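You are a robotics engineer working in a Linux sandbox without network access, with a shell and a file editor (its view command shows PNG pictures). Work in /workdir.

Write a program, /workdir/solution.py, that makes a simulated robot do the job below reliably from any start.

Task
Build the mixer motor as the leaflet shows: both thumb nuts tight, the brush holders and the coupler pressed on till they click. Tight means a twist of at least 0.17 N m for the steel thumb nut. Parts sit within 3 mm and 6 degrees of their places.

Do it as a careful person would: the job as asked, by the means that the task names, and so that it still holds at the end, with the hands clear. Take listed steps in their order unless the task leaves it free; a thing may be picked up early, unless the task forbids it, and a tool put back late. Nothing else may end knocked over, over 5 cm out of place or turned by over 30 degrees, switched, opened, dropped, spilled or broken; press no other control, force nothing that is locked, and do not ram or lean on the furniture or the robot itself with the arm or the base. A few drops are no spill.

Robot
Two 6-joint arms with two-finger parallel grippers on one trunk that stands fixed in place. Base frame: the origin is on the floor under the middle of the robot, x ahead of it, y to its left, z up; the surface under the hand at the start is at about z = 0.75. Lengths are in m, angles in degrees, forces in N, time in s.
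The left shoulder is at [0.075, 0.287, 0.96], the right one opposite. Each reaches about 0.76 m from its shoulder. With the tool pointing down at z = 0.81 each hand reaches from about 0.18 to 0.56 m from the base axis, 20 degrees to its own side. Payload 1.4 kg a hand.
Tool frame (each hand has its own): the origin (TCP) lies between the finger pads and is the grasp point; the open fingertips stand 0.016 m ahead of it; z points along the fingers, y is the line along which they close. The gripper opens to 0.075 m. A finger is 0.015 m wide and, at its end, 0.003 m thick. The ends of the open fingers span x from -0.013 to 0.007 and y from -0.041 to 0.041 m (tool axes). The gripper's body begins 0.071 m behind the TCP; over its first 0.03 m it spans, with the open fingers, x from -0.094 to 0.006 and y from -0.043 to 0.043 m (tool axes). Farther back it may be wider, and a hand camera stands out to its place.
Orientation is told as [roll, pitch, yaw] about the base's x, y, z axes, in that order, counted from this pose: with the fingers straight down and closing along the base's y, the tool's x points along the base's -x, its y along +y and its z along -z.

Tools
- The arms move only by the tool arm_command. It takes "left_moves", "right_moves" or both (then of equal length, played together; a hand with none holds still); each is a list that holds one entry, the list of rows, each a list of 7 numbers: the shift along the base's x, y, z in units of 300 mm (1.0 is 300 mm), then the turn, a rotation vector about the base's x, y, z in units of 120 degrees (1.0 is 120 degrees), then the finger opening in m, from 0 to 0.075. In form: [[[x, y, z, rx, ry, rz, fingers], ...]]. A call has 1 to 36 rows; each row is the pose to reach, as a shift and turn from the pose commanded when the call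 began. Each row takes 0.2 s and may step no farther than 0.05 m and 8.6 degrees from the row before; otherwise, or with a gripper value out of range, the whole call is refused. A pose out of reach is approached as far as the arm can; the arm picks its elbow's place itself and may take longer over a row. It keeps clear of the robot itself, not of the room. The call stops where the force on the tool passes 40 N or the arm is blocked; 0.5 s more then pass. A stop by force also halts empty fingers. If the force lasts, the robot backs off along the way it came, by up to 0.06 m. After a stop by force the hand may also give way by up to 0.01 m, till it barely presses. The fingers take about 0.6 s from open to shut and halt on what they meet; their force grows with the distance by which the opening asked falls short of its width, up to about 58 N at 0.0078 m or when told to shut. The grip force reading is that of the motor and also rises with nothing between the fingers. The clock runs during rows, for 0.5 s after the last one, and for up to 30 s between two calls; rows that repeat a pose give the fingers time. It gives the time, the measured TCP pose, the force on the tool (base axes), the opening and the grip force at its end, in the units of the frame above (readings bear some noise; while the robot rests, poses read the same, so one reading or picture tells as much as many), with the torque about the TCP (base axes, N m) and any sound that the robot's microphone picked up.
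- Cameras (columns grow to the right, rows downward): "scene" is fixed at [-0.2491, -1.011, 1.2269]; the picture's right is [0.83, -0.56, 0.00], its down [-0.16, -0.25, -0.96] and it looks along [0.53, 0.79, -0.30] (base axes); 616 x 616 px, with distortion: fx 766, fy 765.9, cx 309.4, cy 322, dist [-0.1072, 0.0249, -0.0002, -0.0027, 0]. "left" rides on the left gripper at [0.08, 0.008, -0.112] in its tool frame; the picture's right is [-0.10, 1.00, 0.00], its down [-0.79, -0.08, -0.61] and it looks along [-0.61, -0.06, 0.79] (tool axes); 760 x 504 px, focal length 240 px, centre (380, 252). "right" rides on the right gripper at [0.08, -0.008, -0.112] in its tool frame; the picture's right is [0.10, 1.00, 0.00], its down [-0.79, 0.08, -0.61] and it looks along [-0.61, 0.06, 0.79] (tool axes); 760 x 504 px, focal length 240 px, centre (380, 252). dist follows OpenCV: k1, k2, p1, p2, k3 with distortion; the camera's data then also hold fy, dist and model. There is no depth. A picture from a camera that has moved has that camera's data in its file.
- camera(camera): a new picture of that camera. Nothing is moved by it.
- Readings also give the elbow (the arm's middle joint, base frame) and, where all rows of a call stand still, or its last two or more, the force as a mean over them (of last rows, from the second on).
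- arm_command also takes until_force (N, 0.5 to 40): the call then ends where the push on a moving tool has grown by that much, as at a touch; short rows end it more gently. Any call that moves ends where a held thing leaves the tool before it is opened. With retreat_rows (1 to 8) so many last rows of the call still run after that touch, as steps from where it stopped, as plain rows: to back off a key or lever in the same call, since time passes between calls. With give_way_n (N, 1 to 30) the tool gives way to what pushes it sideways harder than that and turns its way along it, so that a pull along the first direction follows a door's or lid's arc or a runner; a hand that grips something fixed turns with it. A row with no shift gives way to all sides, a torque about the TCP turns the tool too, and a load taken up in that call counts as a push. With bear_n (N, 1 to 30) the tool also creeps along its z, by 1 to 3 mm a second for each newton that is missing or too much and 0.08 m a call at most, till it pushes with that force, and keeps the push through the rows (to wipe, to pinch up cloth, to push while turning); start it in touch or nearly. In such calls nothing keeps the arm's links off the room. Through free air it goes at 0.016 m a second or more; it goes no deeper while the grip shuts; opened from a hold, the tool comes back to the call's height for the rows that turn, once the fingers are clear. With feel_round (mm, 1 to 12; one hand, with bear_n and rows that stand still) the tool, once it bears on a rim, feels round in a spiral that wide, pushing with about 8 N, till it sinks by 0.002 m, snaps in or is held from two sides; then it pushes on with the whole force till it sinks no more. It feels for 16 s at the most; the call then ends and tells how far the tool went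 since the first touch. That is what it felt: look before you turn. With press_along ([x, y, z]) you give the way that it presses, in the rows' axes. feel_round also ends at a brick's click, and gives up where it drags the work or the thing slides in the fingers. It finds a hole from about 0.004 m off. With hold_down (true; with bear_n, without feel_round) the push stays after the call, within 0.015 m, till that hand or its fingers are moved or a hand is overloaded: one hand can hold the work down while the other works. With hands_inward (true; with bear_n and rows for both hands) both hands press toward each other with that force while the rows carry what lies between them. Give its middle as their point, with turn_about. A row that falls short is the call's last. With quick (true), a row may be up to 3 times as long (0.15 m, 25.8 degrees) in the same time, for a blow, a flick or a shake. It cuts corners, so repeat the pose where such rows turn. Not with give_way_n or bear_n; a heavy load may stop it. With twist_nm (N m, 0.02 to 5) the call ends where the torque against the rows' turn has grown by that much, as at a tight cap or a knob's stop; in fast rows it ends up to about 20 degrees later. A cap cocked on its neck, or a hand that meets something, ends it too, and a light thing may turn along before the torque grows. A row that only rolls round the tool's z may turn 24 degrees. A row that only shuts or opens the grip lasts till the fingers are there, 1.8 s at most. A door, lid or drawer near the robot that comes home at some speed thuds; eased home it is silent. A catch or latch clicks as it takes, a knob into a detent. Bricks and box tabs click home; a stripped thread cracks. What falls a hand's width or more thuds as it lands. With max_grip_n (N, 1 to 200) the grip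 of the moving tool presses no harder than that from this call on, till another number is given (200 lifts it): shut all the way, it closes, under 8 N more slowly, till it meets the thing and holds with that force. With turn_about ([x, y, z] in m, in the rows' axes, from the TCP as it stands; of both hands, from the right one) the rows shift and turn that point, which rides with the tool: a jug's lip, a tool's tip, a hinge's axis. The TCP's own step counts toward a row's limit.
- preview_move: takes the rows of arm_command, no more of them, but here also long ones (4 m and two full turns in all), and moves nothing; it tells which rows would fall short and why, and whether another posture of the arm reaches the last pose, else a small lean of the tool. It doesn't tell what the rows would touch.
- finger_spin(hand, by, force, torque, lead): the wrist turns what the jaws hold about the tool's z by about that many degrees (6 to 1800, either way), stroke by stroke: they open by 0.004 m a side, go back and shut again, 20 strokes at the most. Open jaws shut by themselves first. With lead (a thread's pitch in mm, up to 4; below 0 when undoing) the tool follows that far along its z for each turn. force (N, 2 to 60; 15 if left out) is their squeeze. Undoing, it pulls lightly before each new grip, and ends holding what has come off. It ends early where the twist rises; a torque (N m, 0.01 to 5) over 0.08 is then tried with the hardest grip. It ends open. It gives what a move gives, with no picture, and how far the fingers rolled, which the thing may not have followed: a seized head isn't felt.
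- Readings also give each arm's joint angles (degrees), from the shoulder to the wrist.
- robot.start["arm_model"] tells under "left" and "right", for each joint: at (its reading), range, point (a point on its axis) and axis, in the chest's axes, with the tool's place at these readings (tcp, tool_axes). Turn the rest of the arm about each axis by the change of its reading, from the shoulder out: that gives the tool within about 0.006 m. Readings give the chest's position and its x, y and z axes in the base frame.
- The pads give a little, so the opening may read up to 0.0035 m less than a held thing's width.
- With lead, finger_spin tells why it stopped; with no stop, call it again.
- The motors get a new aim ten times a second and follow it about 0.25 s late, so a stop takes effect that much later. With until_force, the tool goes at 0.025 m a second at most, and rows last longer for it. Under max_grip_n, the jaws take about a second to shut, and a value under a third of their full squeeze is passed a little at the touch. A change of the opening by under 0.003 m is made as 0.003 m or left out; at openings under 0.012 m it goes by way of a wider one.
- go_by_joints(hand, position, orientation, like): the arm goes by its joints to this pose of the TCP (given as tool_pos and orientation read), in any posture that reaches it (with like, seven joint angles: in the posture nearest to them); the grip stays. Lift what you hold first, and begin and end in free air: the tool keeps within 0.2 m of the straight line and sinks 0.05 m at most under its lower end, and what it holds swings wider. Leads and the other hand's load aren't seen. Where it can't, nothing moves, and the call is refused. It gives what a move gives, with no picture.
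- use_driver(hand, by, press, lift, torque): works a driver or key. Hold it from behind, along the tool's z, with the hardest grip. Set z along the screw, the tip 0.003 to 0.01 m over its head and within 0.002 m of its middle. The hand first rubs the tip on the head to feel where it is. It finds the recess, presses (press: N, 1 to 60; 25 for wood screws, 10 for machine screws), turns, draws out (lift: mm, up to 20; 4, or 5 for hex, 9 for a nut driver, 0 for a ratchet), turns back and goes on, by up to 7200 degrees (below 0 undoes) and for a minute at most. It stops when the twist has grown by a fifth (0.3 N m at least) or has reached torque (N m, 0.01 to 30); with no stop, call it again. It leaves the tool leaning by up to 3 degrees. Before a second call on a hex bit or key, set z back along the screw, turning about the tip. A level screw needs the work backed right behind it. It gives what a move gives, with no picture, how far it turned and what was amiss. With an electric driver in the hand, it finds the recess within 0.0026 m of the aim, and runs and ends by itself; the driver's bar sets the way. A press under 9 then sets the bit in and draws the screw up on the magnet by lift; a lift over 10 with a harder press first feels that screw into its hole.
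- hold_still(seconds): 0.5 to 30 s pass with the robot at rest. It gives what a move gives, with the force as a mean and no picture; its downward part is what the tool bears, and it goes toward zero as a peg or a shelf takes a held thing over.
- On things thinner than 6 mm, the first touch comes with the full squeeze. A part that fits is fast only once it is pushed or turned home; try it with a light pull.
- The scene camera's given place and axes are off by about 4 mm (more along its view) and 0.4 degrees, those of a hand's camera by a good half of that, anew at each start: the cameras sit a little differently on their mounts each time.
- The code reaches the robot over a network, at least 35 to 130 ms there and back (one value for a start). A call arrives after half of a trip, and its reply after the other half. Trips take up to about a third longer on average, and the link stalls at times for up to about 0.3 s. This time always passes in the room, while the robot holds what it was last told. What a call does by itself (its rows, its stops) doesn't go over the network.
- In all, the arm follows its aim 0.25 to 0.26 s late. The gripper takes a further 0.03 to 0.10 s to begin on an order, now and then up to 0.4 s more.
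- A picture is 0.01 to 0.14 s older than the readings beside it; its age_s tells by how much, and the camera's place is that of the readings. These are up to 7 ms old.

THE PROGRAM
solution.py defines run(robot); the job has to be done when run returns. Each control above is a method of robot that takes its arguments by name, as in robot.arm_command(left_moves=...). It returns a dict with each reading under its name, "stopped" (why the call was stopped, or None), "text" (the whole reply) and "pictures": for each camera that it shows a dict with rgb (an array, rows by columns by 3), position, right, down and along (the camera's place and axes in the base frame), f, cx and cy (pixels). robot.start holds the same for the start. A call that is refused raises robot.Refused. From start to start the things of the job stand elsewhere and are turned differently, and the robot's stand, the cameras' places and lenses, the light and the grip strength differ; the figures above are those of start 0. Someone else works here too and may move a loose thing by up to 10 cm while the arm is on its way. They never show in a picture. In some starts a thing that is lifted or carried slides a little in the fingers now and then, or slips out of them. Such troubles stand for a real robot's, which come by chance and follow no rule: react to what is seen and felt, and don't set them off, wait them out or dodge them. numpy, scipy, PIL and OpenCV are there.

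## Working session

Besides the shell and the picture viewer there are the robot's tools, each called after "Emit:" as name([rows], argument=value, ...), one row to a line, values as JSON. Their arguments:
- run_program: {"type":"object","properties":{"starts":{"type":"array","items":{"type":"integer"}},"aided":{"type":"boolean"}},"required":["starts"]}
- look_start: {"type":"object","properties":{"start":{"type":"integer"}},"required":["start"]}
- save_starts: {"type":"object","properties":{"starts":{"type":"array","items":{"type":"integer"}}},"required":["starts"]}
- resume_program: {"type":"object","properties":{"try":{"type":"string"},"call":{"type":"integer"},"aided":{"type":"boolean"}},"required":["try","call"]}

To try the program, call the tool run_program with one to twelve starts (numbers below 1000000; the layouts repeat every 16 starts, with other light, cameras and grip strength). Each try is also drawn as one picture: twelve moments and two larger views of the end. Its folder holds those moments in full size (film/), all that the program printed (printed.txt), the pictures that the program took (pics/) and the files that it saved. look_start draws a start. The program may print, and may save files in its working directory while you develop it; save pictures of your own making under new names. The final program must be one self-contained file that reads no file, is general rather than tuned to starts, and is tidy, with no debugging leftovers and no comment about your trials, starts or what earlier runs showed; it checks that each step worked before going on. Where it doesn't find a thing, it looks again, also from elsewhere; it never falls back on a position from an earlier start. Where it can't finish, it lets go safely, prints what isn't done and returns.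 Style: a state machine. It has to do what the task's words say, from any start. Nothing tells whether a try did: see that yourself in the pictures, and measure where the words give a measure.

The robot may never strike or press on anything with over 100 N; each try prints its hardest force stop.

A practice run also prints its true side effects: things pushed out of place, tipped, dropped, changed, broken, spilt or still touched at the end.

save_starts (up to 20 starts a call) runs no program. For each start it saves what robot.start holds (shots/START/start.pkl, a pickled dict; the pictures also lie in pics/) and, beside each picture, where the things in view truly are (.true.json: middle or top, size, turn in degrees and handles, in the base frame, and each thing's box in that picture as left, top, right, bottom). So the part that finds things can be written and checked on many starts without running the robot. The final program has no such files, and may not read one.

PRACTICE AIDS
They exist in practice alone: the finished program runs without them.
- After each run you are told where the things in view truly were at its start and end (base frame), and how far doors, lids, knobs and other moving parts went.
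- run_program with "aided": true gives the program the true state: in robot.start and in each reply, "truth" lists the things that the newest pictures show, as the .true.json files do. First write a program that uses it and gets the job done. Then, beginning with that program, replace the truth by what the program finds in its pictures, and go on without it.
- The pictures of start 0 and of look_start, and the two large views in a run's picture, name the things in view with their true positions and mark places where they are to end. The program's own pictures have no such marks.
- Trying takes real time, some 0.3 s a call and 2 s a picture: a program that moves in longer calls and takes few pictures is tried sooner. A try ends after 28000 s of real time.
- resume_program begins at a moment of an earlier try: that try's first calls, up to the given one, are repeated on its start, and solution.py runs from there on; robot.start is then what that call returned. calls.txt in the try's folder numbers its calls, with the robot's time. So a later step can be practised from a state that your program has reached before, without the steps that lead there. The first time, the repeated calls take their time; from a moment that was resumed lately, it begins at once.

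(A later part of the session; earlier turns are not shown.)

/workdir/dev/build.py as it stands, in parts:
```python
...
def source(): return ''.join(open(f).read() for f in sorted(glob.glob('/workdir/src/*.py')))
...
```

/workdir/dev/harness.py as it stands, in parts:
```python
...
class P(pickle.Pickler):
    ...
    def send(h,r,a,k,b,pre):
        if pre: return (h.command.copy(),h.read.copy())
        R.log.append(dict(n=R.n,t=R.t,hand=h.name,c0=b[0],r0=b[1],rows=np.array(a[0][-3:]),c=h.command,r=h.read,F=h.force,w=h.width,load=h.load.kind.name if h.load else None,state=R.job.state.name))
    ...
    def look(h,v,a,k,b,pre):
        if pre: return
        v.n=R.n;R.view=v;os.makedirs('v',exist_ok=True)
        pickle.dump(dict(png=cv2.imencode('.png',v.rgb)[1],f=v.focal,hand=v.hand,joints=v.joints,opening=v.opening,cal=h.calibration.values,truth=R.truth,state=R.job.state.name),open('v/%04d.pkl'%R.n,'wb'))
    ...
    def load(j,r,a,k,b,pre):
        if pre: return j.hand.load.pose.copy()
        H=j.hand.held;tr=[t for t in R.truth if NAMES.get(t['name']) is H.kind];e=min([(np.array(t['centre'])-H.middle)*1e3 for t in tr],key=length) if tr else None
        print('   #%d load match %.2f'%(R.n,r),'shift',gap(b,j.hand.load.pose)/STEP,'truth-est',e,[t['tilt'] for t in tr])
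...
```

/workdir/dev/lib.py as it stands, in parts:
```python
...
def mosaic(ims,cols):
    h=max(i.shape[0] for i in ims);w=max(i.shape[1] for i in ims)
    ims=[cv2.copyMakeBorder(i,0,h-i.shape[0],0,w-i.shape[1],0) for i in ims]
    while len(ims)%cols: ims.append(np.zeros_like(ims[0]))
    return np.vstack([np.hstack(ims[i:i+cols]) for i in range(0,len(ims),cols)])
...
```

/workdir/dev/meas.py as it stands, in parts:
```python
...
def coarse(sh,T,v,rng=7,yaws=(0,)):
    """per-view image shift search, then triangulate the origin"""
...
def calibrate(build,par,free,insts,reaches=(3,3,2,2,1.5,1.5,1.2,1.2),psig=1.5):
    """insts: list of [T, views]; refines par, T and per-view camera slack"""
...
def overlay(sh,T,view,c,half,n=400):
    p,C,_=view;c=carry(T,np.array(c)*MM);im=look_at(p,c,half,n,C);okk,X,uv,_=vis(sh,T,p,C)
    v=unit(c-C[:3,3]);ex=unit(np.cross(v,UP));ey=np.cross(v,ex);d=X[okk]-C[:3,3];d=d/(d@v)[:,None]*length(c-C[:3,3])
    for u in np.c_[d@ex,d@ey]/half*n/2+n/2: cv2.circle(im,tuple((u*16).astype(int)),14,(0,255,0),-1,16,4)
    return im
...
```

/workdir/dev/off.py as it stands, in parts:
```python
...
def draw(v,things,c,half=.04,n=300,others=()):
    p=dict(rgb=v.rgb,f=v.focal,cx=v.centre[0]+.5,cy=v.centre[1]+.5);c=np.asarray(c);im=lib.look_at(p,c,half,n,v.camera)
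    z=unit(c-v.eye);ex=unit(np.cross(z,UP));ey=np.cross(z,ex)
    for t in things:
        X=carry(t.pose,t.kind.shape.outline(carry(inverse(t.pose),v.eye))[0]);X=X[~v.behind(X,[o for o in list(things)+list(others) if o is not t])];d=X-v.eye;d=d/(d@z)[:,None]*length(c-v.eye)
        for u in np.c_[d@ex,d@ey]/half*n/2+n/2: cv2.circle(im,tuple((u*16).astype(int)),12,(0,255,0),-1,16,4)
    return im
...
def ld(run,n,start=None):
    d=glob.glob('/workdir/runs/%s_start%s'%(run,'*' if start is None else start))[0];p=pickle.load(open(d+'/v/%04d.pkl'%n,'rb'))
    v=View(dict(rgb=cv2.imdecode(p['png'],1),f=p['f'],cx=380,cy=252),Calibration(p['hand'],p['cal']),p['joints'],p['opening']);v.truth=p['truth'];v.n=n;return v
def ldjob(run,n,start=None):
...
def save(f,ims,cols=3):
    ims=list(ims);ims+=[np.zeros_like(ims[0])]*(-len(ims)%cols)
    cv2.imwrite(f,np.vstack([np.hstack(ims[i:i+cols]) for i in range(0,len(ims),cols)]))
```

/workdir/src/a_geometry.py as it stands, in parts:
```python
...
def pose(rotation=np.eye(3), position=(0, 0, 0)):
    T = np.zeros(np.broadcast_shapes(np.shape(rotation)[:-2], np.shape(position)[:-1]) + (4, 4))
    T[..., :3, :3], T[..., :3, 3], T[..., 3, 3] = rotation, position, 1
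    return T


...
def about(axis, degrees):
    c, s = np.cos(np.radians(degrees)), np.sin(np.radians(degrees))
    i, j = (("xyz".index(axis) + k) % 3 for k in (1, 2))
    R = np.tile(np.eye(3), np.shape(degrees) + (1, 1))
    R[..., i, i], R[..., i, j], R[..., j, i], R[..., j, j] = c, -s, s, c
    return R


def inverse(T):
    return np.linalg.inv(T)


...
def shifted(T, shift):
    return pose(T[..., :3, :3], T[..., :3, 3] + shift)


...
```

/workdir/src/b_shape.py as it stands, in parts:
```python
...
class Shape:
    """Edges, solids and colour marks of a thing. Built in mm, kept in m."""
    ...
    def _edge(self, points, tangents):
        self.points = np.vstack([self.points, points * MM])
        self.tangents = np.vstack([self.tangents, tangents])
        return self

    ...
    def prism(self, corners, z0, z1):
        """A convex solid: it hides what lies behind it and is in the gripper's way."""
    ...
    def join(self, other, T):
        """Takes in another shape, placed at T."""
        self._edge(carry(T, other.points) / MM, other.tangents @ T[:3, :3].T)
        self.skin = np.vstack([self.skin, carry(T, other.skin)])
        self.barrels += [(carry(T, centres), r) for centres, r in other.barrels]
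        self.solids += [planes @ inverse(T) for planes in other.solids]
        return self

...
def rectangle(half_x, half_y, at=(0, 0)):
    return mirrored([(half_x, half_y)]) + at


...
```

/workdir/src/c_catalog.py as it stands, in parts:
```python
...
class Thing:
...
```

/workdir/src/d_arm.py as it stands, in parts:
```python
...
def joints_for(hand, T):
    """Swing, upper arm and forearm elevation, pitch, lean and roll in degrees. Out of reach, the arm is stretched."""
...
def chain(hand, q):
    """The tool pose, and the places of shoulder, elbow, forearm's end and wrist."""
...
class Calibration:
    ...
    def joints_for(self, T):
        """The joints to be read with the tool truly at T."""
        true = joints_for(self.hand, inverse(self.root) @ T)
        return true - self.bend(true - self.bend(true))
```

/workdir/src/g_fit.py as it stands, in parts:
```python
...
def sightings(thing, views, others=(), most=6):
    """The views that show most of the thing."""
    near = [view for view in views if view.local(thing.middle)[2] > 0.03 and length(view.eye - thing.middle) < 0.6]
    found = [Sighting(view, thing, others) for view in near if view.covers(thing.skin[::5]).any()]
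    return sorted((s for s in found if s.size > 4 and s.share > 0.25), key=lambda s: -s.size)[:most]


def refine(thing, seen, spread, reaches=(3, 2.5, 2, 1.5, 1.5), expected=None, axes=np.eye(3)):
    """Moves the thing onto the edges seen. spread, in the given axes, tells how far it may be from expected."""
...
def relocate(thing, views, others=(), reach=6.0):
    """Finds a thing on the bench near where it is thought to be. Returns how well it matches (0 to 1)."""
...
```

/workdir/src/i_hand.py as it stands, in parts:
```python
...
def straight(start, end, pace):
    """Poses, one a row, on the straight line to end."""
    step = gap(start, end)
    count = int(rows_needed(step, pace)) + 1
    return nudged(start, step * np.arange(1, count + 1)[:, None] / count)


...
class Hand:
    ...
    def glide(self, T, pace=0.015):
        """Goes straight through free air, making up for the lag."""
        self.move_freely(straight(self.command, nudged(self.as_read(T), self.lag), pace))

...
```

```bash
cd /workdir/dev; cat > t8.py <<'E'
from off import *
def rel(q): q=q.copy();q[...,3]-=q[...,2];q[...,2]-=q[...,1];return q
for d in sys.argv[1:]:
  L=pickle.load(open('../runs/%s/moves.pkl'%d,'rb'))
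  for l in L[26:]:
    h=l['hand'];c,r,r0=(rel(joints_for(h,l[k])) for k in('c','r','r0'));rows=rel(joints_for(h,l['rows']));last=rows[-1]-(rows[-2] if len(rows)>1 else rel(joints_for(h,l['c0'])))
    print(l['n'],h[0],l['state'][:4],' | '.join('%6.2f %5.2f'%(np.clip(m,-9,9),e) for m,e in zip(r-r0,c-r)),l['load'] and l['load'][:4])
E
python3 t8.py 009_start7 009_start2
```

```text
50 r SURV  -5.23 -0.23 |   8.34  0.19 |  -9.00  0.01 |   3.41 -0.01 |   9.00  0.28 |   9.00  0.47 None
52 r SURV  -9.00 -0.12 |   6.65  0.44 |   9.00 -0.20 |  -9.00  0.07 |  -9.00 -0.06 |   4.96  0.12 None
54 r PICK   9.00  0.22 |  -9.00 -0.06 |   9.00 -0.35 |   9.00  0.25 |  -9.00 -0.20 |   9.00  0.14 None
56 r PICK   0.32  0.17 |  -2.67 -0.29 |   2.03  0.29 |  -0.03 -0.16 |  -0.58  0.02 |  -1.52 -0.10 None
57 r PICK   0.08  0.04 |  -0.12 -0.46 |   0.16  0.57 |  -0.11 -0.22 |  -0.02  0.27 |   0.10 -0.44 None
58 r PICK  -0.10  0.02 |  -1.70  0.58 |   1.16 -1.14 |   0.31  0.74 |   0.34  0.17 |  -0.46 -0.33 None
59 r PICK   0.10 -0.09 |   0.19  1.09 |  -1.15 -1.93 |   0.96  1.31 |  -0.12  0.20 |  -0.47  0.24 None
60 r PICK  -0.10 -0.09 |   0.86  0.76 |  -1.79 -0.96 |   1.19  0.70 |  -0.01  0.24 |   0.55  0.26 None
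61 r PICK   0.04 -0.13 |   0.28  0.48 |   0.17 -1.13 |  -0.06  0.77 |   0.00  0.23 |  -0.02  0.28 None
63 r PICK   0.00 -0.17 |   0.47  1.07 |   4.48 -1.68 |  -5.06  0.86 |   0.08  0.19 |   0.06  0.28 bear
64 r FIT  -4.65 -0.26 |   9.00 -0.45 |  -9.00  0.36 |   9.00 -0.24 |  -0.54 -0.09 |  -9.00 -0.08 bear
65 r FIT  -0.30 -0.21 |  -1.67 -0.04 |   0.26  0.04 |   0.61  0.14 |   0.02 -0.21 |  -0.01 -0.16 bear
67 r FIT   0.15 -0.31 |  -0.21 -0.12 |  -0.95 -0.06 |   2.00 -0.08 |  -0.26 -0.35 |  -0.30  0.07 bear
68 r FIT  -0.15 -0.26 |  -0.78  0.20 |  -0.41  0.10 |   0.23 -0.01 |  -0.45 -0.05 |  -0.09  0.37 bear
69 r FIT  -0.10 -0.10 |  -0.02 -0.09 |  -0.34  0.33 |   1.07 -0.22 |   0.23 -0.03 |   0.47  0.14 bear
70 r FIT   0.31 -0.28 |  -0.24 -0.35 |   0.02  0.41 |   0.29 -0.23 |  -0.02  0.06 |  -0.09  0.09 bear
71 r FIT  -0.10 -0.18 |  -0.03 -0.63 |   0.05  0.25 |  -0.02  0.20 |   0.00  0.06 |  -0.00  0.09 bear
73 r CHEC  -0.02 -0.17 |   0.05 -0.68 |  -0.00  0.26 |   0.52 -0.32 |  -0.16  0.22 |   0.08  0.01 bear
74 r CHEC   0.08 -0.25 |   1.38  0.56 |   1.12  0.04 |  -3.09  0.06 |  -0.03 -0.01 |   0.05  0.15 None
77 r PICK  -9.00 -0.07 |   9.00 -0.17 |  -9.00 -0.07 |   9.00 -0.11 |  -9.00 -0.03 |  -9.00  0.00 None
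79 r PICK   2.51 -0.25 |  -5.87 -0.38 |   4.54  0.68 |  -8.01 -0.86 |  -7.44  0.07 |  -9.00 -0.24 None
80 r PICK   0.02 -0.45 |  -2.68  0.12 |   0.78  0.28 |   0.80 -0.07 |  -0.11  0.27 |  -0.66  0.19 None
81 r PICK  -0.52 -0.14 |  -1.70  0.06 |  -0.30 -0.12 |   3.13  0.15 |   0.35  0.13 |   0.27  0.36 None
82 r PICK   0.17 -0.00 |  -1.02 -0.14 |  -0.48 -0.16 |   1.32  0.34 |   0.04 -0.06 |   0.17  0.37 None
83 r PICK  -0.08  0.07 |  -0.07 -0.06 |  -0.16  0.00 |   0.64 -0.30 |   0.10 -0.16 |   0.18  0.19 None
85 r PICK   0.21  0.02 |   7.94  0.42 |   1.26  0.15 |  -9.00 -0.28 |  -0.36  0.01 |   0.15  0.02 brus
86 r SET_  -9.00 -0.13 |  -9.00 -0.46 |   9.00  0.01 |  -9.00  0.10 |   9.00  0.24 |   9.00 -0.05 brus
88 r SET_  -0.27 -0.01 |  -2.59 -0.23 |  -0.18 -0.04 |   2.16  0.35 |   0.03  0.37 |   0.04 -0.21 brus
89 r SET_   0.02  0.05 |  -2.50 -0.32 |  -0.29  0.17 |   3.45 -0.02 |   0.27  0.22 |  -0.17 -0.17 brus
90 r SET_  -0.12  0.23 |  -1.49 -0.36 |   0.07  0.38 |   1.27 -0.30 |  -0.05  0.10 |   0.07 -0.19 brus
91 r SET_   0.34  0.06 |  -0.81 -0.33 |   0.42  0.22 |   0.20 -0.10 |  -0.05  0.04 |  -0.28  0.08 brus
92 r SET_  -0.14  0.02 |  -0.40 -0.17 |  -0.08  0.17 |   0.52 -0.18 |   0.06 -0.09 |   0.02  0.34 brus
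93 r SET_   0.08 -0.06 |   0.03 -0.21 |  -0.01  0.17 |   0.02 -0.20 |  -0.14  0.05 |   0.23  0.10 brus
94 r SET_  -0.07  0.05 |   6.95  0.32 |   0.06  0.06 |  -7.35 -0.20 |   0.05 -0.09 |   0.02  0.27 None
96 r PICK   9.00 -0.28 |   9.00  0.12 |  -9.00 -0.16 |   9.00 -0.02 |  -9.00 -0.18 |   9.00  0.65 None
98 r PICK  -0.31 -0.34 |  -1.90 -0.01 |  -1.58  0.09 |   3.39 -0.13 |  -0.22 -0.16 |   2.31  0.34 None
99 r PICK  -0.18 -0.24 |  -2.66 -0.31 |  -1.01  0.11 |   3.80  0.04 |  -0.05 -0.08 |  -0.02  0.07 None
100 r PICK  -0.01 -0.14 |  -2.24 -0.03 |  -0.26 -0.18 |   1.92  0.50 |   0.04 -0.06 |  -0.39  0.19 None
101 r PICK   0.06 -0.10 |  -0.48 -0.11 |  -0.78  0.03 |   2.02  0.07 |   0.04 -0.06 |   0.03  0.28 None
102 r PICK   0.07 -0.18 |  -0.02 -0.09 |  -0.00  0.03 |  -0.03  0.09 |  -0.14  0.07 |  -0.07  0.35 None
104 r PICK  -0.02 -0.08 |   7.05  0.27 |   3.29  0.19 |  -9.00 -0.23 |   0.09 -0.03 |   0.02  0.38 brus
105 r FIT   9.00  0.01 |  -9.00 -0.33 |   9.00  0.33 |  -9.00 -0.24 |   0.57 -0.07 |  -9.00  0.05 brus
106 r FIT   0.09 -0.06 |  -1.00 -0.37 |  -0.13  0.18 |   0.68  0.16 |  -0.30  0.17 |  -0.08  0.18 brus
108 r FIT   0.19  0.23 |  -0.49 -0.18 |  -0.35 -0.19 |   1.23  0.33 |   0.07 -0.14 |  -0.28 -0.01 brus
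109 r FIT   0.25  0.28 |  -0.20 -0.12 |  -0.46 -0.33 |   0.67  0.40 |  -0.00 -0.45 |  -0.05 -0.16 brus
110 r FIT   0.37 -0.05 |  -0.04 -0.33 |  -0.57 -0.08 |   0.76  0.20 |  -0.79  0.10 |  -0.35  0.06 brus
111 r FIT  -0.14 -0.16 |  -0.13 -0.68 |   0.10 -0.22 |  -0.06  0.65 |  -0.02  0.50 |   0.14  0.08 brus
112 r FIT   0.08 -0.25 |  -0.10 -0.91 |  -0.08 -0.35 |   0.19  1.01 |  -0.00  0.50 |  -0.08  0.16 brus
50 r SURV  -5.48  0.18 |   8.16  0.18 |  -9.00  0.23 |   2.85 -0.26 |   9.00 -0.07 |   9.00  0.13 None
52 r SURV  -9.00  0.01 |   6.48  0.61 |   9.00 -0.15 |  -9.00  0.09 |  -9.00 -0.32 |   5.06 -0.31 None
53 l PICK  -9.00 -0.24 |  -9.00 -0.63 |   9.00  0.38 |   9.00 -0.20 |  -8.63 -0.10 |   9.00 -0.19 None
55 l PICK  -0.99 -0.09 |  -5.92 -0.57 |   6.91  0.71 |  -3.18 -0.65 |   0.27  0.11 |  -9.00 -0.18 None
56 l PICK  -0.03  0.09 |  -0.07 -0.57 |  -0.03  0.89 |  -0.29 -0.49 |   0.27  0.04 |   0.17 -0.34 None
57 l PICK   0.13  0.13 |  -0.85 -0.57 |   0.31  0.37 |   0.66  0.22 |   0.05 -0.08 |  -0.00 -0.48 None
58 l PICK  -0.08  0.24 |  -0.34 -0.67 |  -0.85  0.54 |   1.89 -0.34 |   0.03 -0.24 |  -0.41 -0.20 None
59 l PICK   0.22  0.13 |  -0.21 -0.55 |   0.15  0.54 |  -0.50 -0.40 |  -0.42  0.03 |   0.29 -0.20 None
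60 l PICK  -0.01  0.14 |  -0.01 -0.54 |   0.04  0.50 |  -0.03 -0.37 |  -0.00  0.03 |   0.01 -0.21 None
62 l PICK   0.07  0.01 |   1.80  0.42 |   1.47  0.37 |  -4.13 -0.29 |   0.05  0.25 |  -0.10 -0.17 bear
63 l FIT   9.00  0.01 |  -9.00 -0.47 |   9.00  0.30 |  -9.00 -0.25 |   4.26 -0.07 |  -9.00 -0.05 bear
64 l FIT  -0.04  0.05 |  -0.32 -0.95 |  -1.54  1.18 |   1.50 -0.72 |   0.04 -0.18 |   0.01 -0.11 bear
66 l FIT   0.11  0.13 |  -1.36 -0.31 |   0.60  0.53 |   0.17 -0.32 |   0.05 -0.28 |  -0.06 -0.21 bear
67 l FIT   0.06  0.14 |   0.38 -0.20 |  -1.43  0.92 |   1.22 -0.60 |  -0.12 -0.26 |  -0.04 -0.26 bear
68 l FIT   0.01  0.15 |  -0.27 -0.14 |   0.54  0.16 |   0.08 -0.08 |  -0.04 -0.20 |   0.02 -0.32 bear
69 l FIT  -0.01  0.16 |   0.11 -0.27 |  -0.44 -0.06 |   0.34  0.16 |  -0.00 -0.15 |   0.01 -0.39 bear
70 l FIT  -0.07  0.23 |   0.21 -0.65 |  -0.46  0.16 |   0.33  0.22 |   0.05 -0.20 |  -0.02 -0.36 bear
72 l CHEC   0.28 -0.05 |  -0.21 -0.44 |   0.31 -0.15 |  -0.16  0.39 |  -0.11 -0.09 |  -0.18 -0.18 bear
73 l CHEC   0.17 -0.00 |  -0.32  1.07 |   3.79 -1.34 |  -4.11  0.87 |  -0.06 -0.16 |  -0.22 -0.11 None
75 l PICK   9.00  0.11 |   9.00  0.25 |  -9.00 -0.03 |  -0.34 -0.31 |   5.17  0.09 |  -9.00 -0.21 None
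76 r PICK   9.00  0.35 |  -9.00 -0.58 |  -9.00 -0.50 |   9.00  1.00 |  -9.00 -0.42 |  -9.00 -0.05 None
78 r PICK   1.07  0.30 |  -3.35 -0.35 |  -0.69 -0.07 |   2.84  0.54 |  -1.47 -0.53 |  -1.67 -0.26 None
79 r PICK   0.00  0.24 |  -1.01 -0.55 |  -0.14  0.23 |   1.66  0.12 |  -0.44 -0.21 |  -0.22 -0.23 None
80 r PICK   0.00  0.18 |  -2.16 -0.25 |   0.55 -0.19 |   0.63  0.90 |   0.18 -0.06 |  -0.16 -0.05 None
81 r PICK  -0.02  0.13 |  -0.50 -0.30 |  -0.50 -0.17 |   2.29  0.32 |  -0.00  0.08 |   0.11  0.03 None
82 r PICK   0.27 -0.19 |  -0.10 -0.24 |  -0.18  0.03 |  -0.05 -0.20 |   0.11  0.12 |  -0.16  0.27 None
83 r PICK  -0.03 -0.16 |   0.01 -0.25 |  -0.04  0.06 |  -0.05 -0.16 |  -0.08  0.20 |   0.06  0.21 None
85 r PICK  -0.26 -0.22 |   5.91  0.28 |   0.91  0.21 |  -7.98  0.05 |  -0.01  0.25 |   0.02  0.43 brus
86 r SET_  -9.00 -0.19 |  -6.35 -0.18 |   5.67  0.10 |  -9.00 -0.38 |   9.00  0.03 |   1.21  0.12 brus
88 r SET_  -0.08 -0.24 |  -2.54 -0.07 |   0.04  0.05 |   1.94 -0.25 |  -0.05  0.03 |   0.14 -0.03 brus
89 r SET_  -0.31 -0.00 |  -3.05 -0.06 |  -0.09 -0.01 |   3.40 -0.28 |  -0.00  0.02 |  -0.02 -0.14 brus
90 r SET_   0.11  0.12 |  -1.92  0.23 |   0.17 -0.20 |   1.33 -0.07 |  -0.03  0.04 |   0.09 -0.33 brus
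91 r SET_   0.05  0.18 |  -0.44  0.15 |  -0.19 -0.15 |   1.05 -0.12 |   0.03  0.02 |  -0.21 -0.30 brus
92 r SET_   0.05  0.19 |  -0.01 -0.24 |   0.03 -0.10 |  -0.03  0.14 |  -0.02  0.03 |   0.04 -0.31 brus
93 r SET_  -0.05  0.24 |  -0.40  0.16 |   0.00 -0.11 |  -0.00  0.15 |  -0.00  0.03 |   0.05 -0.36 brus
94 r SET_   0.12  0.18 |   7.75  0.29 |   0.34 -0.25 |  -8.18  0.20 |   0.06  0.01 |  -0.21 -0.22 None
96 r PICK   9.00 -0.46 |   9.00 -0.19 |  -9.00  0.13 |   9.00 -0.01 |  -9.00 -0.24 |   9.00  0.41 None
98 r PICK  -0.72 -0.36 |  -2.52 -0.10 |  -1.26  0.28 |   3.83 -0.37 |  -0.29 -0.21 |   1.32  0.39 None
99 r PICK   0.10 -0.37 |  -2.49 -0.54 |  -1.37  0.49 |   3.89 -0.29 |  -0.10 -0.09 |   0.00  0.38 None
100 r PICK  -0.16 -0.22 |  -2.72 -0.03 |  -0.15  0.25 |   2.24 -0.08 |   0.03  0.00 |   0.06  0.31 None
101 r PICK   0.12 -0.20 |  -0.17 -0.27 |  -0.58  0.30 |   1.48 -0.13 |  -0.01  0.11 |  -0.12  0.38 None
102 r PICK  -0.06 -0.12 |  -0.05 -0.47 |  -0.24  0.59 |   0.21 -0.40 |   0.29 -0.08 |   0.06  0.38 None
103 r PICK   0.22 -0.34 |  -0.06 -0.41 |   0.05  0.55 |   0.06 -0.47 |  -0.19  0.11 |  -0.02  0.39 None
105 r PICK  -0.25  0.02 |   7.40 -0.07 |   3.88  0.31 |  -9.00  0.23 |   0.05 -0.13 |   0.16  0.22 brus
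106 r FIT   9.00  0.21 |  -9.00 -1.13 |   9.00  1.13 |  -9.00 -0.36 |   0.26  0.04 |  -9.00 -0.36 brus
107 r FIT   0.38  0.05 |  -1.82 -0.85 |   0.02  1.40 |   1.20 -0.67 |   0.15 -0.08 |  -0.57 -0.16 brus
109 r FIT  -0.17 -0.08 |  -0.10 -0.63 |  -0.03  0.93 |   0.13 -0.28 |   0.00  0.02 |   0.07 -0.01 brus
110 r FIT  -0.10 -0.11 |  -0.27 -0.32 |   0.20 -0.09 |   0.20  0.44 |  -0.02  0.15 |  -0.01  0.14 brus
111 r FIT   0.13 -0.27 |  -0.07 -0.12 |  -0.82 -0.24 |   0.89  0.39 |  -0.00  0.25 |  -0.03  0.30 brus
112 r FIT  -0.27 -0.13 |   0.10 -0.25 |  -0.36 -0.54 |   0.39  0.70 |   0.48 -0.13 |   0.25  0.19 brus
113 r FIT  -0.10 -0.03 |  -0.00 -0.45 |  -0.07 -0.78 |   0.08  1.12 |   0.14 -0.27 |   0.09  0.09 brus
```

```bash
cd /workdir; cat > dev/cfg.py <<'E'
RESUME={7:('009',113),2:('009',114)}
def hook(job,R):
    h=job.hand;rng=np.random.default_rng(0)
    h.glide(shifted(h.tool,0.02*UP));base=h.read.copy();m=job.world.motor
    A=np.array([1,1,1,1,1,1.])
    def dith(T,amp,n,rep=1):
        q=joints_for(h.name,T);k=np.repeat(np.array([(-1)**i*(1-i/n) for i in range(n+1)]),rep)
        d=amp*k[:,None]*np.array([1,1,0,1,1,1.])
        return chain(h.name,q+d)[0]
    modes={'plain':lambda T:np.array([T]),'slow':lambda T:straight(h.command,T,.0004),'d.6x6':lambda T:dith(T,.6,6),'d1x8':lambda T:dith(T,1,8),'d1.5x12':lambda T:dith(T,1.5,12),'d.6x6r2':lambda T:dith(T,.6,6,2)}
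    for name,f in modes.items():
        E=[];V=[]
        for i in range(9):
            T=shifted(base,rng.uniform(-2,2,3)*MM);h.send(f(T));E.append(gap(h.command,h.read)/STEP)
            v=h.look();t=Thing(m.kind,m.pose.copy());relocate(t,[v],[h.held],3);refine(t,sightings(t,[v],[h.held]),np.array([5,5,5,1,1,5.]))
            seen=m.pose@inverse(t.pose)@v.tool;V.append(np.r_[gap(v.tool,seen)[:3],(gap(v.tool,seen)+gap(h.command,h.read))[:3]]/MM)
        print(name,'read-cmd mean',np.mean(E,0),'sd',np.std(E,0),'| true-read sd',np.std(V,0)[:3],'true-cmd sd',np.std(V,0)[3:])
    return True
E
```

```text
(no output)
```

Emit:
resume_program(try="009_start7", call=113, aided=true)

```text
start 7: the program ran to its end; ended at 310 s after 109 calls; force stops 0; side effects: mx brush1 is still touched; picture: runs/013_start7/film.png
truly, at the start (base frame, m): motor frame middle [0.367, -0.063, 0.804], turned 41.0 degrees; ball bearing middle [0.404, 0.313, 0.755], turned -7.0 degrees; ball bearing middle [0.45, 0.12, 0.755], turned 18.0 degrees; long brass pillar middle [0.308, 0.069, 0.769], turned -54.0 degrees; short blue pillar middle [0.29, -0.353, 0.76], turned 157.0 degrees; long brass pillar middle [0.454, -0.316, 0.769], turned 35.0 degrees; short blue pillar middle [0.34, -0.274, 0.76], turned 137.0 degrees; stator middle [0.338, 0.144, 0.766], turned -163.0 degrees; armature middle [0.309, -0.203, 0.811], turned 16.0 degrees; bearing bridge middle [0.208, -0.029, 0.756], turned 43.0 degrees; cooling fan middle [0.196, 0.13, 0.759], turned -66.0 degrees; brush holder middle [0.45, -0.246, 0.758], turned -165.0 degrees; steel thumb nut middle [0.452, -0.194, 0.757], turned 95.0 degrees; brush holder middle [0.314, -0.473, 0.758], turned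 -68.0 degrees; steel thumb nut middle [0.253, -0.227, 0.757], turned 34.0 degrees; black coupler middle [0.431, 0.177, 0.759], turned 72.0 degrees
truly, at the end (base frame, m): motor frame middle [0.367, -0.062, 0.804], turned 41.0 degrees; ball bearing middle [0.404, 0.313, 0.755], turned -7.0 degrees; ball bearing middle [0.367, -0.062, 0.774], turned -19.0 degrees; long brass pillar middle [0.308, 0.069, 0.769], turned -54.0 degrees; short blue pillar middle [0.29, -0.353, 0.76], turned 157.0 degrees; long brass pillar middle [0.454, -0.316, 0.769], turned 35.0 degrees; short blue pillar middle [0.34, -0.274, 0.76], turned 137.0 degrees; stator middle [0.338, 0.144, 0.766], turned -163.0 degrees; armature middle [0.309, -0.203, 0.811], turned 16.0 degrees; brush holder middle [0.45, -0.246, 0.758], turned -165.0 degrees; steel thumb nut middle [0.452, -0.194, 0.757], turned 95.0 degrees; brush holder middle [0.38, -0.085, 0.804], turned -139.0 degrees; steel thumb nut middle [0.253, -0.227, 0.757], turned 34.0 degrees; black coupler middle [0.431, 0.177, 0.759], turned 72.0 degrees; peg board middle [0.395, -0.275, 0.761], turned -90.0 degrees; leaflet middle [0.604, 0.028, 0.917], turned -90.0 degrees
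end State.PRESS left 14 t 309.9 calls 222 real 145
```

```bash
cd /workdir; cat $(ls -d runs/* | tail -1)/out.txt
```

```text
resumed /workdir/runs/009_start7/ck/0113_PRESS.pkl
== #113 PRESS t=0 real=0 cpu=0 
plain read-cmd mean [-0.37 -0.6  -1.34 -0.16  0.19 -0.06] sd [0.57 0.84 1.37 0.1  0.12 0.07] | true-read sd [0.34 0.69 0.22] true-cmd sd [0.7  1.22 1.56]
slow read-cmd mean [-0.24  0.21 -0.44 -0.1   0.08  0.02] sd [0.59 0.59 0.92 0.07 0.13 0.06] | true-read sd [0.23 0.49 0.18] true-cmd sd [0.59 1.   1.01]
d.6x6 read-cmd mean [-0.08  0.62 -0.65 -0.06  0.07 -0.02] sd [0.7  0.45 0.66 0.08 0.12 0.11] | true-read sd [0.26 0.33 0.15] true-cmd sd [0.6  0.47 0.78]
d1x8 read-cmd mean [-0.38  0.45 -0.45  0.01  0.13 -0.08] sd [0.6  0.64 0.57 0.11 0.14 0.11] | true-read sd [0.29 0.31 0.16] true-cmd sd [0.4  0.48 0.68]
d1.5x12 read-cmd mean [-0.32  0.5  -0.92 -0.07  0.17 -0.06] sd [0.63 0.71 0.25 0.1  0.1  0.12] | true-read sd [0.34 0.47 0.17] true-cmd sd [0.59 0.53 0.22]
d.6x6r2 read-cmd mean [-0.6   0.05 -0.59 -0.07  0.14 -0.07] sd [0.45 0.6  0.52 0.09 0.17 0.1 ] | true-read sd [0.25 0.39 0.07] true-cmd sd [0.49 0.65 0.58]
```

```bash
cd /workdir/dev; cat > t7.py <<'E'
from off import *
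ims=[]
for s,ns in((7,(78,84,95,97)),(2,(77,84,95,97))):
    for n in ns:
        v=ld('009',n,s);j=ldjob('009',n,s)
        t=j.move.source.thing
        if n==95: t=j.world.things[-1]
        H=Thing(HOLDER,t.pose.copy(),t.rest);print(relocate(H,[v],[],5))
        ims+=[np.clip(draw(v,x,H.middle,.024,400).astype(float)**.75*5,0,255).astype(np.uint8) for x in([],[H])]
save('/tmp/a.png',ims,4)
E
python3 t7.py; grep -n "def look_at" -A12 lib.py
```

```text
0.38411625392879345
0.4329798247328635
0.6113206395089528
0.5069608727392586
0.4048542228693995
0.23973569735344108
0.6002484450902985
0.50632338495335
101:def look_at(p,c,half,n,T=None):
102-    T=camT(p) if T is None else T;v=np.asarray(c)-T[:3,3];v/=np.linalg.norm(v);ex=np.cross(v,[0,0,1]);ex/=np.linalg.norm(ex)
103-    return plane_view(p,c,ex,np.cross(v,ex),(-half,half-1e-9),(-half,half-1e-9),2*half/n,T)
104-def mosaic(ims,cols):
105-    h=max(i.shape[0] for i in ims);w=max(i.shape[1] for i in ims)
106-    ims=[cv2.copyMakeBorder(i,0,h-i.shape[0],0,w-i.shape[1],0) for i in ims]
107-    while len(ims)%cols: ims.append(np.zeros_like(ims[0]))
108-    return np.vstack([np.hstack(ims[i:i+cols]) for i in range(0,len(ims),cols)])
109-def load_log(d):
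110-    L=pickle.load(open(f'{d}/log.pkl','rb'))
111-    for l in L:
112-        if 'file' in l: l['pic']['rgb']=cv2.imread(f"{d}/{l['file']}")[...,::-1].copy()
113-    return L
```

View /tmp/a.png

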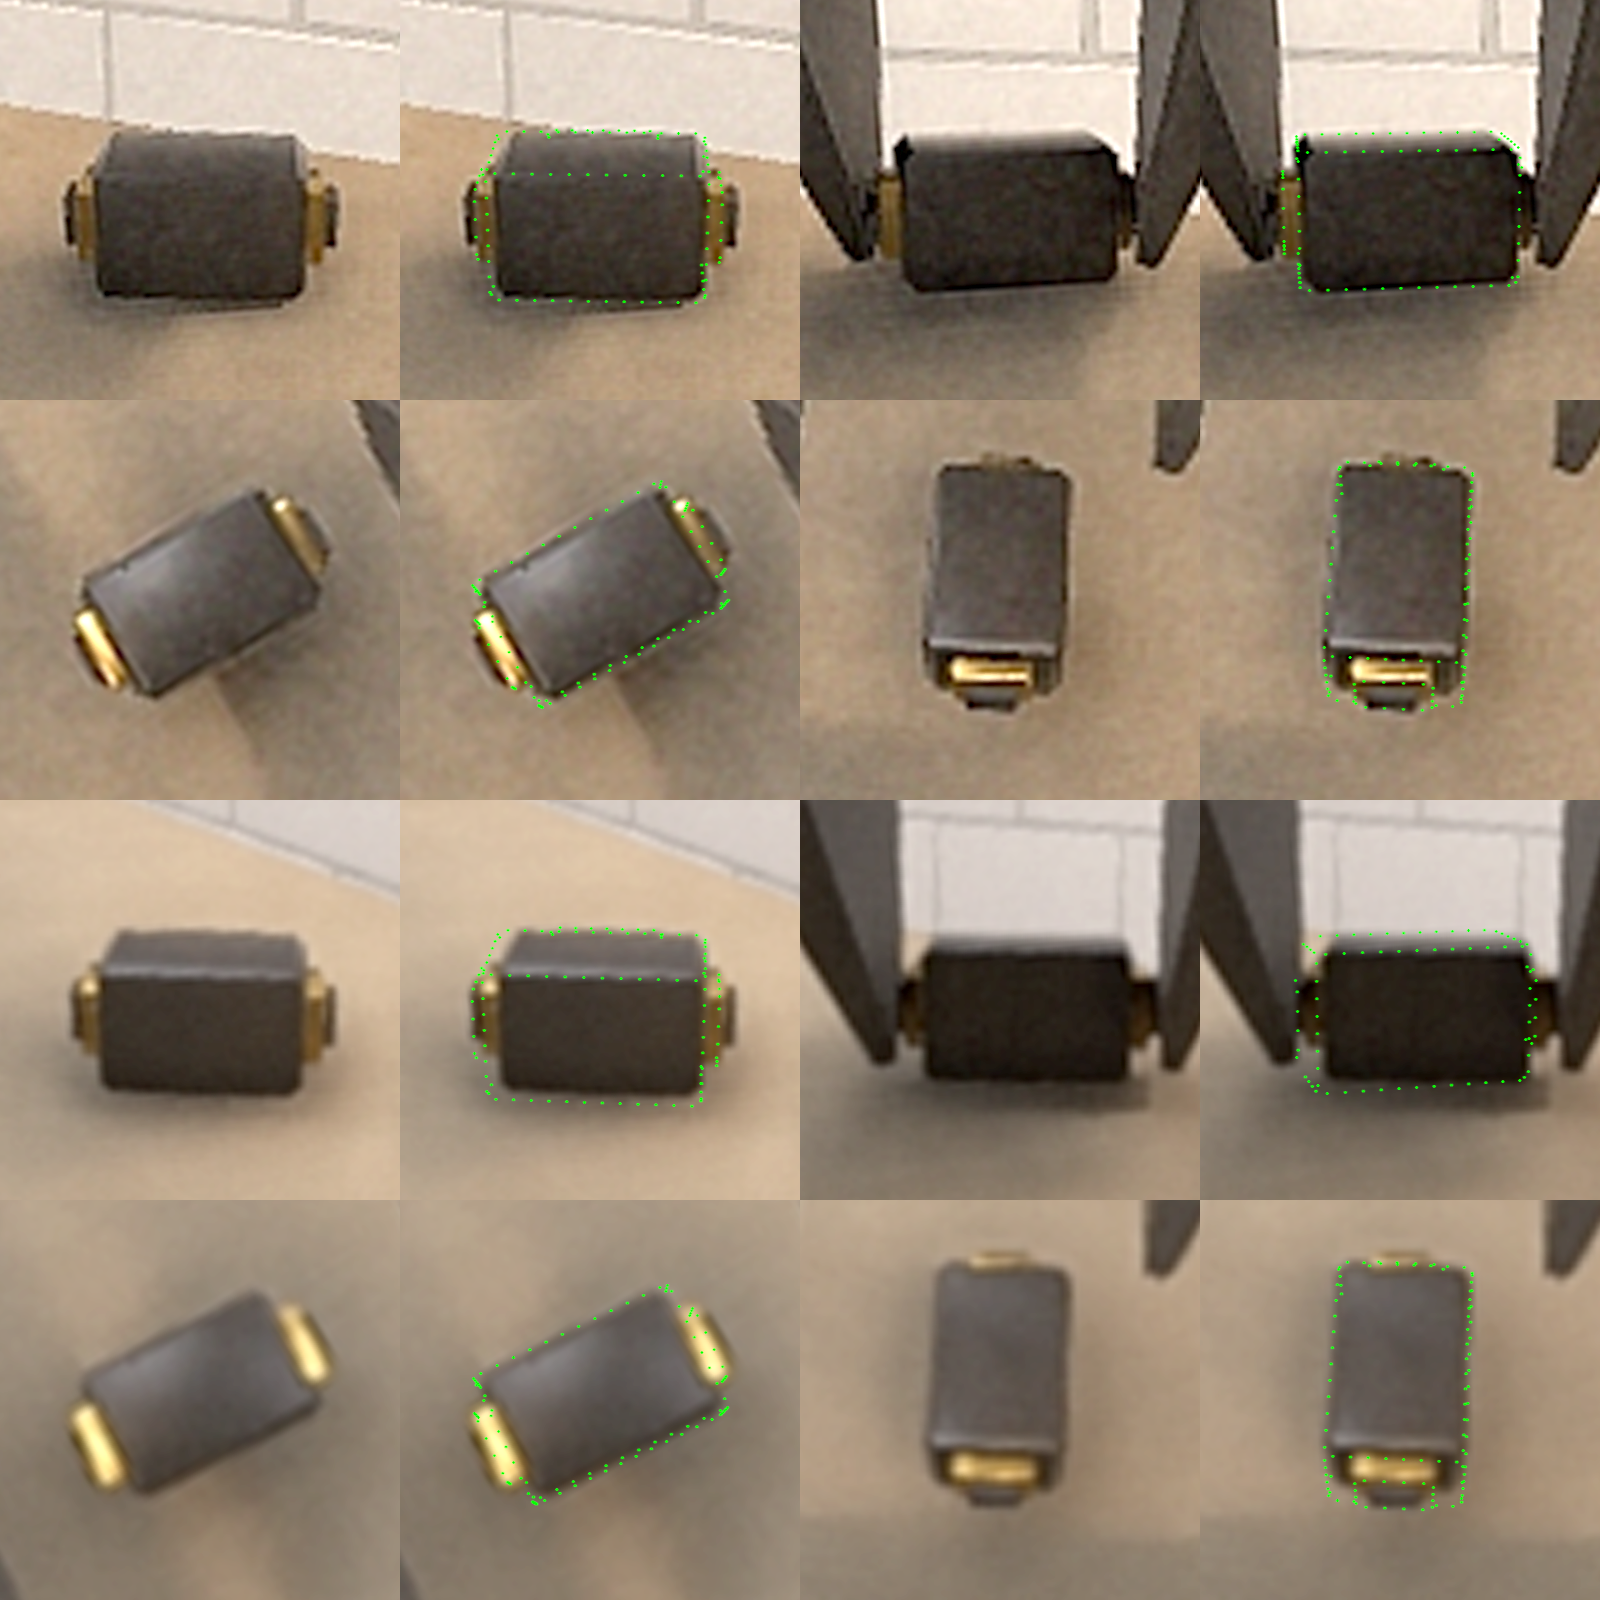

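```bash
cd /workdir/dev; cat meas.py; ls ../runs | head -30; cat gt.py
```

```text
import sys; sys.path.insert(0,'/workdir/dev')
from lib import *
for f in('a_geometry','b_shape'): exec(open(f'/workdir/src/{f}.py').read())
np.set_printoptions(suppress=True,linewidth=200,precision=2)
def prep(rgb): return cv2.GaussianBlur(np.log(rgb.astype(np.float32)+30),(0,0),.6)
def search(img,uv,n,reach):
    s=np.arange(-reach-1.5,reach+1.51,.5);t=np.c_[-n[:,1],n[:,0]]
    pr=0
    for k in(-.8,0,.8):
        m=(uv[:,None]+s[None,:,None]*n[:,None]+k*t[:,None]).astype(np.float32);pr=pr+cv2.remap(img,m[...,0],m[...,1],cv2.INTER_CUBIC,borderMode=cv2.BORDER_REPLICATE)/3
    g=length(pr[:,2:]-pr[:,:-2]);s=s[2:-2];a,b,c=g[:,:-2],g[:,1:-1],g[:,2:]
    pk=(b>a)&(b>=c);sub=s+.25*(a-c)/np.minimum(a-2*b+c,-1e-9)
    sc=np.where(pk,b**2/(b**2+.08**2)*b**.3*np.exp(-.5*(sub/(reach*.6))**2),0);k=sc.argmax(1);i=np.arange(len(k))
    return sub[i,k]*(sc.max(1)>0),np.where(sc.max(1)>0,b[i,k]**2/(b[i,k]**2+.06**2),0)
GM=np.ones((504,760),bool);_m=np.zeros((504,760),np.uint8)
cv2.fillPoly(_m,[np.array([[325,208],[300,215],[195,335],[240,420],[275,504],[490,504],[530,420],[585,335],[460,215],[435,208],[432,325],[330,325]])],1);GM=_m==0
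def vis(sh,T,p,C):
    eye=carry(inverse(T),C[:3,3]);P,Tg=sh.outline(eye);X=carry(T,P);uv=proj(p,X,C);d=proj(p,X+1e-4*Tg@T[:3,:3].T,C)-uv
    okk=~hidden(eye,P,sh.solids)&(((X-C[:3,3])@C[:3,2])>.02)&(uv>5).all(1)&(uv<[754,498]).all(1)
    okk[okk]=GM[uv[okk,1].astype(int),uv[okk,0].astype(int)];t=unit(d)
    return okk,X,uv,np.c_[t[:,1],-t[:,0]]
def load(name,rmax=.25):
    """instances: list of (T, [(pic,C,img)])"""
    out=[]
    for dn in('runs/006_start0','runs/006_start15','runs/004_start0'):
        L=[l for l in pickle.load(open('/workdir/'+dn+'/log.pkl','rb')) if l['cam']!='scene'];S=pickle.load(open('/workdir/'+dn+'/sfm.pkl','rb'));cnt=np.bincount(S['ci'][S['e']<1],minlength=len(L));ins={}
        for l,C,c in zip(L,S['Ts'],cnt):
            for t in l['truth']:
                if t['name']!=name or c<45: continue
                P=(np.array(t['centre'])-C[:3,3])@C[:3,:3];uv=proj(l['pic'],t['centre'],C)
                if .03<P[2]<rmax and 10<uv[0]<750 and -20<uv[1]<420 and GM[max(0,int(uv[1])),int(uv[0])]: ins.setdefault(tuple(t['centre']),(t,[]))[1].append((P[2],l['pic'],C))
        for t,v in ins.values():
            v=[(p,C.copy(),prep(p['rgb'])) for _,p,C in sorted(v,key=lambda x:x[0])[:10]]
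            if len(v)>=3: out.append((t,v))
    return out
def coarse(sh,T,v,rng=7,yaws=(0,)):
    """per-view image shift search, then triangulate the origin"""
    A=np.zeros((3,3));b=np.zeros(3);best=None
    for yw in yaws:
        Ty=T@pose(about('z',yw)) if np.isscalar(yw) else pose(yw@T[:3,:3],T[:3,3]);g=np.stack(np.meshgrid(*[np.arange(-rng,rng+.1,1)]*2,np.arange(-4,4.1,1)),-1).reshape(-1,3)*MM;sc=np.zeros(len(g))
        for p,C,img in v:
            okk,X,uv,n=vis(sh,Ty,p,C)
            if okk.sum()<10: continue
            k=np.nonzero(okk)[0][::max(1,okk.sum()//120)];gx=cv2.Sobel(img,-1,1,0)/8;gy=cv2.Sobel(img,-1,0,1)/8
            u=proj(p,X[k][None]+g[:,None],C).astype(np.float32);e=length(cv2.remap(gx,u[...,0],u[...,1],1)*n[k,0,None]+cv2.remap(gy,u[...,0],u[...,1],1)*n[k,1,None]);sc+=(e/(e+.1)).mean(1)
        if best is None or sc.max()>best[0]: best=sc.max(),shifted(Ty,g[sc.argmax()])
    return best[1]
def calibrate(build,par,free,insts,reaches=(3,3,2,2,1.5,1.5,1.2,1.2),psig=1.5):
    """insts: list of [T, views]; refines par, T and per-view camera slack"""
    p0=dict(par)
    for reach in reaches:
        sh=build(par);dsh=[build({**par,k:par[k]+1e-3}) for k in free];nf=len(free);H=np.eye(nf)/psig**2;g=np.array([(p0[k]-par[k])/psig**2 for k in free]);st=[];rs=[]
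        for I in insts:
            T=I[0];nv=len(I[1]);N=nf+6+3*nv;Hi=np.zeros((N,N));gi=np.zeros(N);Hi[nf:,nf:]=np.diag([1e-2]*3+[1/.5**2]*2+[1e-2]+[1/.4**2]*3*nv)
            if not isinstance(I[-1],dict): I.append({'z':T[:3,2].copy(),'s':np.zeros((nv,3))})
            gi[nf+3:nf+5]=np.degrees(np.cross(T[:3,2],I[2]['z']))[:2]/.5**2;gi[nf+6:]=-I[2]['s'].ravel()/.4**2
            for j,(p,C,img) in enumerate(I[1]):
                okk,X,uv,n=vis(sh,T,p,C)
                if okk.sum()<10: continue
                X,uv,n=X[okk],uv[okk],n[okk];r,w=search(img,uv,n,reach*1.3);rs.append(r[w>.5]);w=w/(1+(r/(reach*.4))**2)/1.2**2
                G=np.stack([((proj(p,X+1e-6*e,C)-uv)*n).sum(1)*1e3 for e in np.eye(3)],1);J=np.zeros((len(r),N));eye=carry(inverse(T),C[:3,3])
                for i,d in enumerate(dsh):
                    Q=d.outline(eye)[0]
                    if len(Q)==len(okk): J[:,i]=((carry(T,Q[okk])-X)*1e6*G).sum(1)
                J[:,nf:nf+3]=G;J[:,nf+3:nf+6]=np.cross(X-T[:3,3],G)*1e3*np.pi/180;J[:,nf+6+3*j:nf+9+3*j]=-G
                Hi+=J.T@(J*w[:,None]);gi+=J.T@(w*r)
            K=np.linalg.solve(Hi[nf:,nf:],np.c_[Hi[nf:,:nf],gi[nf:]]);H+=Hi[:nf,:nf]-Hi[:nf,nf:]@K[:,:-1];g=g+gi[:nf]-Hi[:nf,nf:]@K[:,-1];st.append(K)
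        d=np.linalg.solve(H,g) if nf else np.zeros(0)
        for k,x in zip(free,d): par[k]+=x
        for I,K in zip(insts,st):
            x=K[:,-1]-K[:,:-1]@d;I[0]=nudged(I[0],np.r_[x[:3]*MM,np.radians(x[3:6])]);I[2]['s']+=x[6:].reshape(-1,3)
            for j,(p,C,img) in enumerate(I[1]): C[:3,3]+=x[6+3*j:9+3*j]*MM
    sd=np.sqrt(np.diag(np.linalg.inv(H))) if nf else []
    print(' '.join(f'{k}={par[k]:.2f}({s:.2f})' for k,s in zip(free,sd)),'| mad px %.2f'%np.median(abs(np.concatenate(rs))))
def overlay(sh,T,view,c,half,n=400):
    p,C,_=view;c=carry(T,np.array(c)*MM);im=look_at(p,c,half,n,C);okk,X,uv,_=vis(sh,T,p,C)
    v=unit(c-C[:3,3]);ex=unit(np.cross(v,UP));ey=np.cross(v,ex);d=X[okk]-C[:3,3];d=d/(d@v)[:,None]*length(c-C[:3,3])
    for u in np.c_[d@ex,d@ey]/half*n/2+n/2: cv2.circle(im,tuple((u*16).astype(int)),14,(0,255,0),-1,16,4)
    return im
def stack(insts,z,xr,yr,res=.00025,step=.005,nmax=8):
    acc=0;wt=0
    for I in insts:
        T=I[0]
        for p,C,_ in I[1][:nmax]:
            im=plane_view(p,carry(T,[0,0,z*MM]),T[:3,0],T[:3,1],xr,yr,res,C).astype(np.float32);m=cv2.erode((im.sum(2)>0).astype(np.uint8),np.ones((9,9)))
            l=cv2.GaussianBlur(np.log(im+30),(0,0),1);g=np.hypot(length(cv2.Sobel(l,-1,1,0)),length(cv2.Sobel(l,-1,0,1)));acc=acc+m*g/(g+.5);wt=wt+m
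    im=cv2.cvtColor(np.clip(acc/(wt+.5)*420,0,255).astype(np.uint8),8);im=grid(im,xr,yr,res,step);cv2.putText(im,f'z={z}',(30,30),0,.5,(0,0,255),2);return im
002_start0
003_start2
004_start0
004_start2
005_start5
006_start0
006_start15
007_start15
008_start1
008_start12
008_start13
008_start14
008_start15
008_start4
008_start6
008_start7
009_start2
009_start7
010_start7
011_start2
012_start7
013_start7
# ground-truth camera poses: free SfM aligned (similarity) on the true parts
from off import *
def simil(A,B):
    a,b=A.mean(0),B.mean(0);U,S,Vt=np.linalg.svd((B-b).T@(A-a));D=np.diag([1,1,np.linalg.det(U@Vt)]);R=U@D@Vt;s=(S*np.diag(D)).sum()/((A-a)**2).sum();return s,R,b-s*R@a
def gt(s):
    dn=f'/workdir/runs/008_start{s}';L=lib.load_log(dn);cal={h:Calibration(h) for h in SIDES}
    S=pickle.load(open(dn+'/sfm.pkl','rb'));V=[mkview(l,cal) for l in L if l['cam']!='scene'];cnt=np.bincount(S['ci'][S['e']<1],minlength=len(V))
    for v,T in zip(V,S['Ts']): v.camera=T.copy()
    tr={(t['name'],tuple(t['centre'])):t for l in L for t in l['truth'] or [] if t['name'] in NAMES};TT=[true_thing(t) for t in tr.values() if t['name']!='peg board']
    W=[v for v,c in zip(V,cnt) if c>40];X=S['X'].copy()
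    for it in range(4):
        A=[];B=[];M=[]
        for t in TT:
            u=Thing(t.kind,t.pose.copy());seen=sightings(u,W,[o for o in TT if o is not t],10)
            if len(seen)<3: continue
            r=(12,4,2,2)[it];st=(2,1,1,1)[it]
            u.pose=best_of(nudged(u.pose,steps_grid(either_way(r,st),either_way(r,st),either_way(r*.7,st),[0],[0],[0])),seen)
            m=refine(u,seen,np.array([20,20,20,.3,.3,3.]));A.append(u.middle);B.append(t.middle);M.append(m)
        A,B,M=map(np.array,(A,B,M));k=M>.3
        for j in range(3):
            sc,R,t=simil(A[k],B[k]);e=(sc*A@R.T+t-B)*1e3;k=(M>.3)&(length(e)<max(1.5,2.5*np.median(length(e[k]))))
        for v in V: v.camera=pose(R@v.camera[:3,:3],sc*R@v.eye+t)
        X=sc*X@R.T+t
        print(s,it,k.sum(),len(k),round(sc,4),np.degrees(turn_vector(R)),e[k].std(0),M.mean().round(2))
    pickle.dump(dict(cams=[v.camera for v in V],cnt=cnt,X=X),open(dn+'/gt.pkl','wb'))
if __name__=='__main__':
    for s in sys.argv[1:]: gt(int(s))
```

```bash
cd /workdir/dev; cat > t9.py <<'E'
from meas import *
def build(p):
    sh=Shape(1.5)
    def box(hx,hy0,hy1,z0,z1,b):
        for x in(hx,-hx):
            for z in(z0,z1): sh._edge(np.array([(x,y,z) for y in np.linspace(hy0+b,hy1-b,10 if hy1-hy0>8 else 2)]),np.tile([0,1,0],(10 if hy1-hy0>8 else 2,1)))
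        for y in(hy0,hy1):
            if abs(y)<12.6 and hy1-hy0<8 : continue
            for z in(z0,z1): sh._edge(np.array([(x,y,z) for x in np.linspace(-hx+b,hx-b,6)]),np.tile([1,0,0],(6,1)))
            for x in(hx,-hx): sh._edge(np.array([(x,y,z) for z in np.linspace(z0+b,z1-b,6)]),np.tile([0,0,1],(6,1)))
        sh.prism(rectangle(hx,(hy1-hy0)/2,(0,(hy0+hy1)/2)),z0,z1)
    box(p['bx'],-p['by'],p['by'],p['b0'],p['b1'],1.5);box(p['px'],-p['py'],p['py'],p['p0'],p['b0']+1,1)
    for s in(1,-1):
        box(p['gx'],*sorted((s*12.3,s*p['gy'])),p['g0'],p['g1'],.7)
        y=s*p['cy']
        for z in(p['c0'],p['c1']): sh._edge(np.array([(x,y,z) for x in np.linspace(-p['cx']+.5,p['cx']-.5,4)]),np.tile([1,0,0],(4,1)))
        for x in(p['cx'],-p['cx']): sh._edge(np.array([(x,y,z) for z in np.linspace(p['c0']+.5,p['c1']-.5,4)]),np.tile([0,0,1],(4,1)))
        sh.prism(rectangle(p['cx'],1,(0,y-s)),p['c0'],p['c1'])
    return sh
par=dict(bx=7.8,by=12.3,b0=9.1,b1=22.7,px=4.9,py=6.9,p0=.3,gx=4.7,gy=14,g0=11.7,g1=20.3,cx=3,cy=15.4,c0=13.3,c1=18.7)
I=[]
for t,v in load('brush holder'):
    R=about('z',t['yaw'])@about('y',-90);T=pose(R,np.array(t['centre'])-R@[0,0,.0115]);I.append([coarse(build(par),T,v,3),v]);print(len(v))
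calibrate(build,par,[k for k in par if k!='b1'],I,psig=.7)
sh=build(par);cv2.imwrite('/tmp/a.png',np.clip(mosaic([overlay(sh,i[0],v,[0,0,11],.022,320) for i in I for v in i[1][:5]],5).astype(float)**.75*5,0,255).astype(np.uint8))
E
python3 t9.py
```

```text
10
10
10
10
bx=7.24(0.04) by=11.71(0.04) b0=9.56(0.06) px=4.03(0.05) py=6.77(0.04) p0=0.24(0.06) gx=4.13(0.05) gy=14.01(0.03) g0=12.01(0.06) g1=20.16(0.07) cx=2.61(0.08) cy=15.36(0.04) c0=13.62(0.09) c1=18.51(0.09) | mad px 0.37
```

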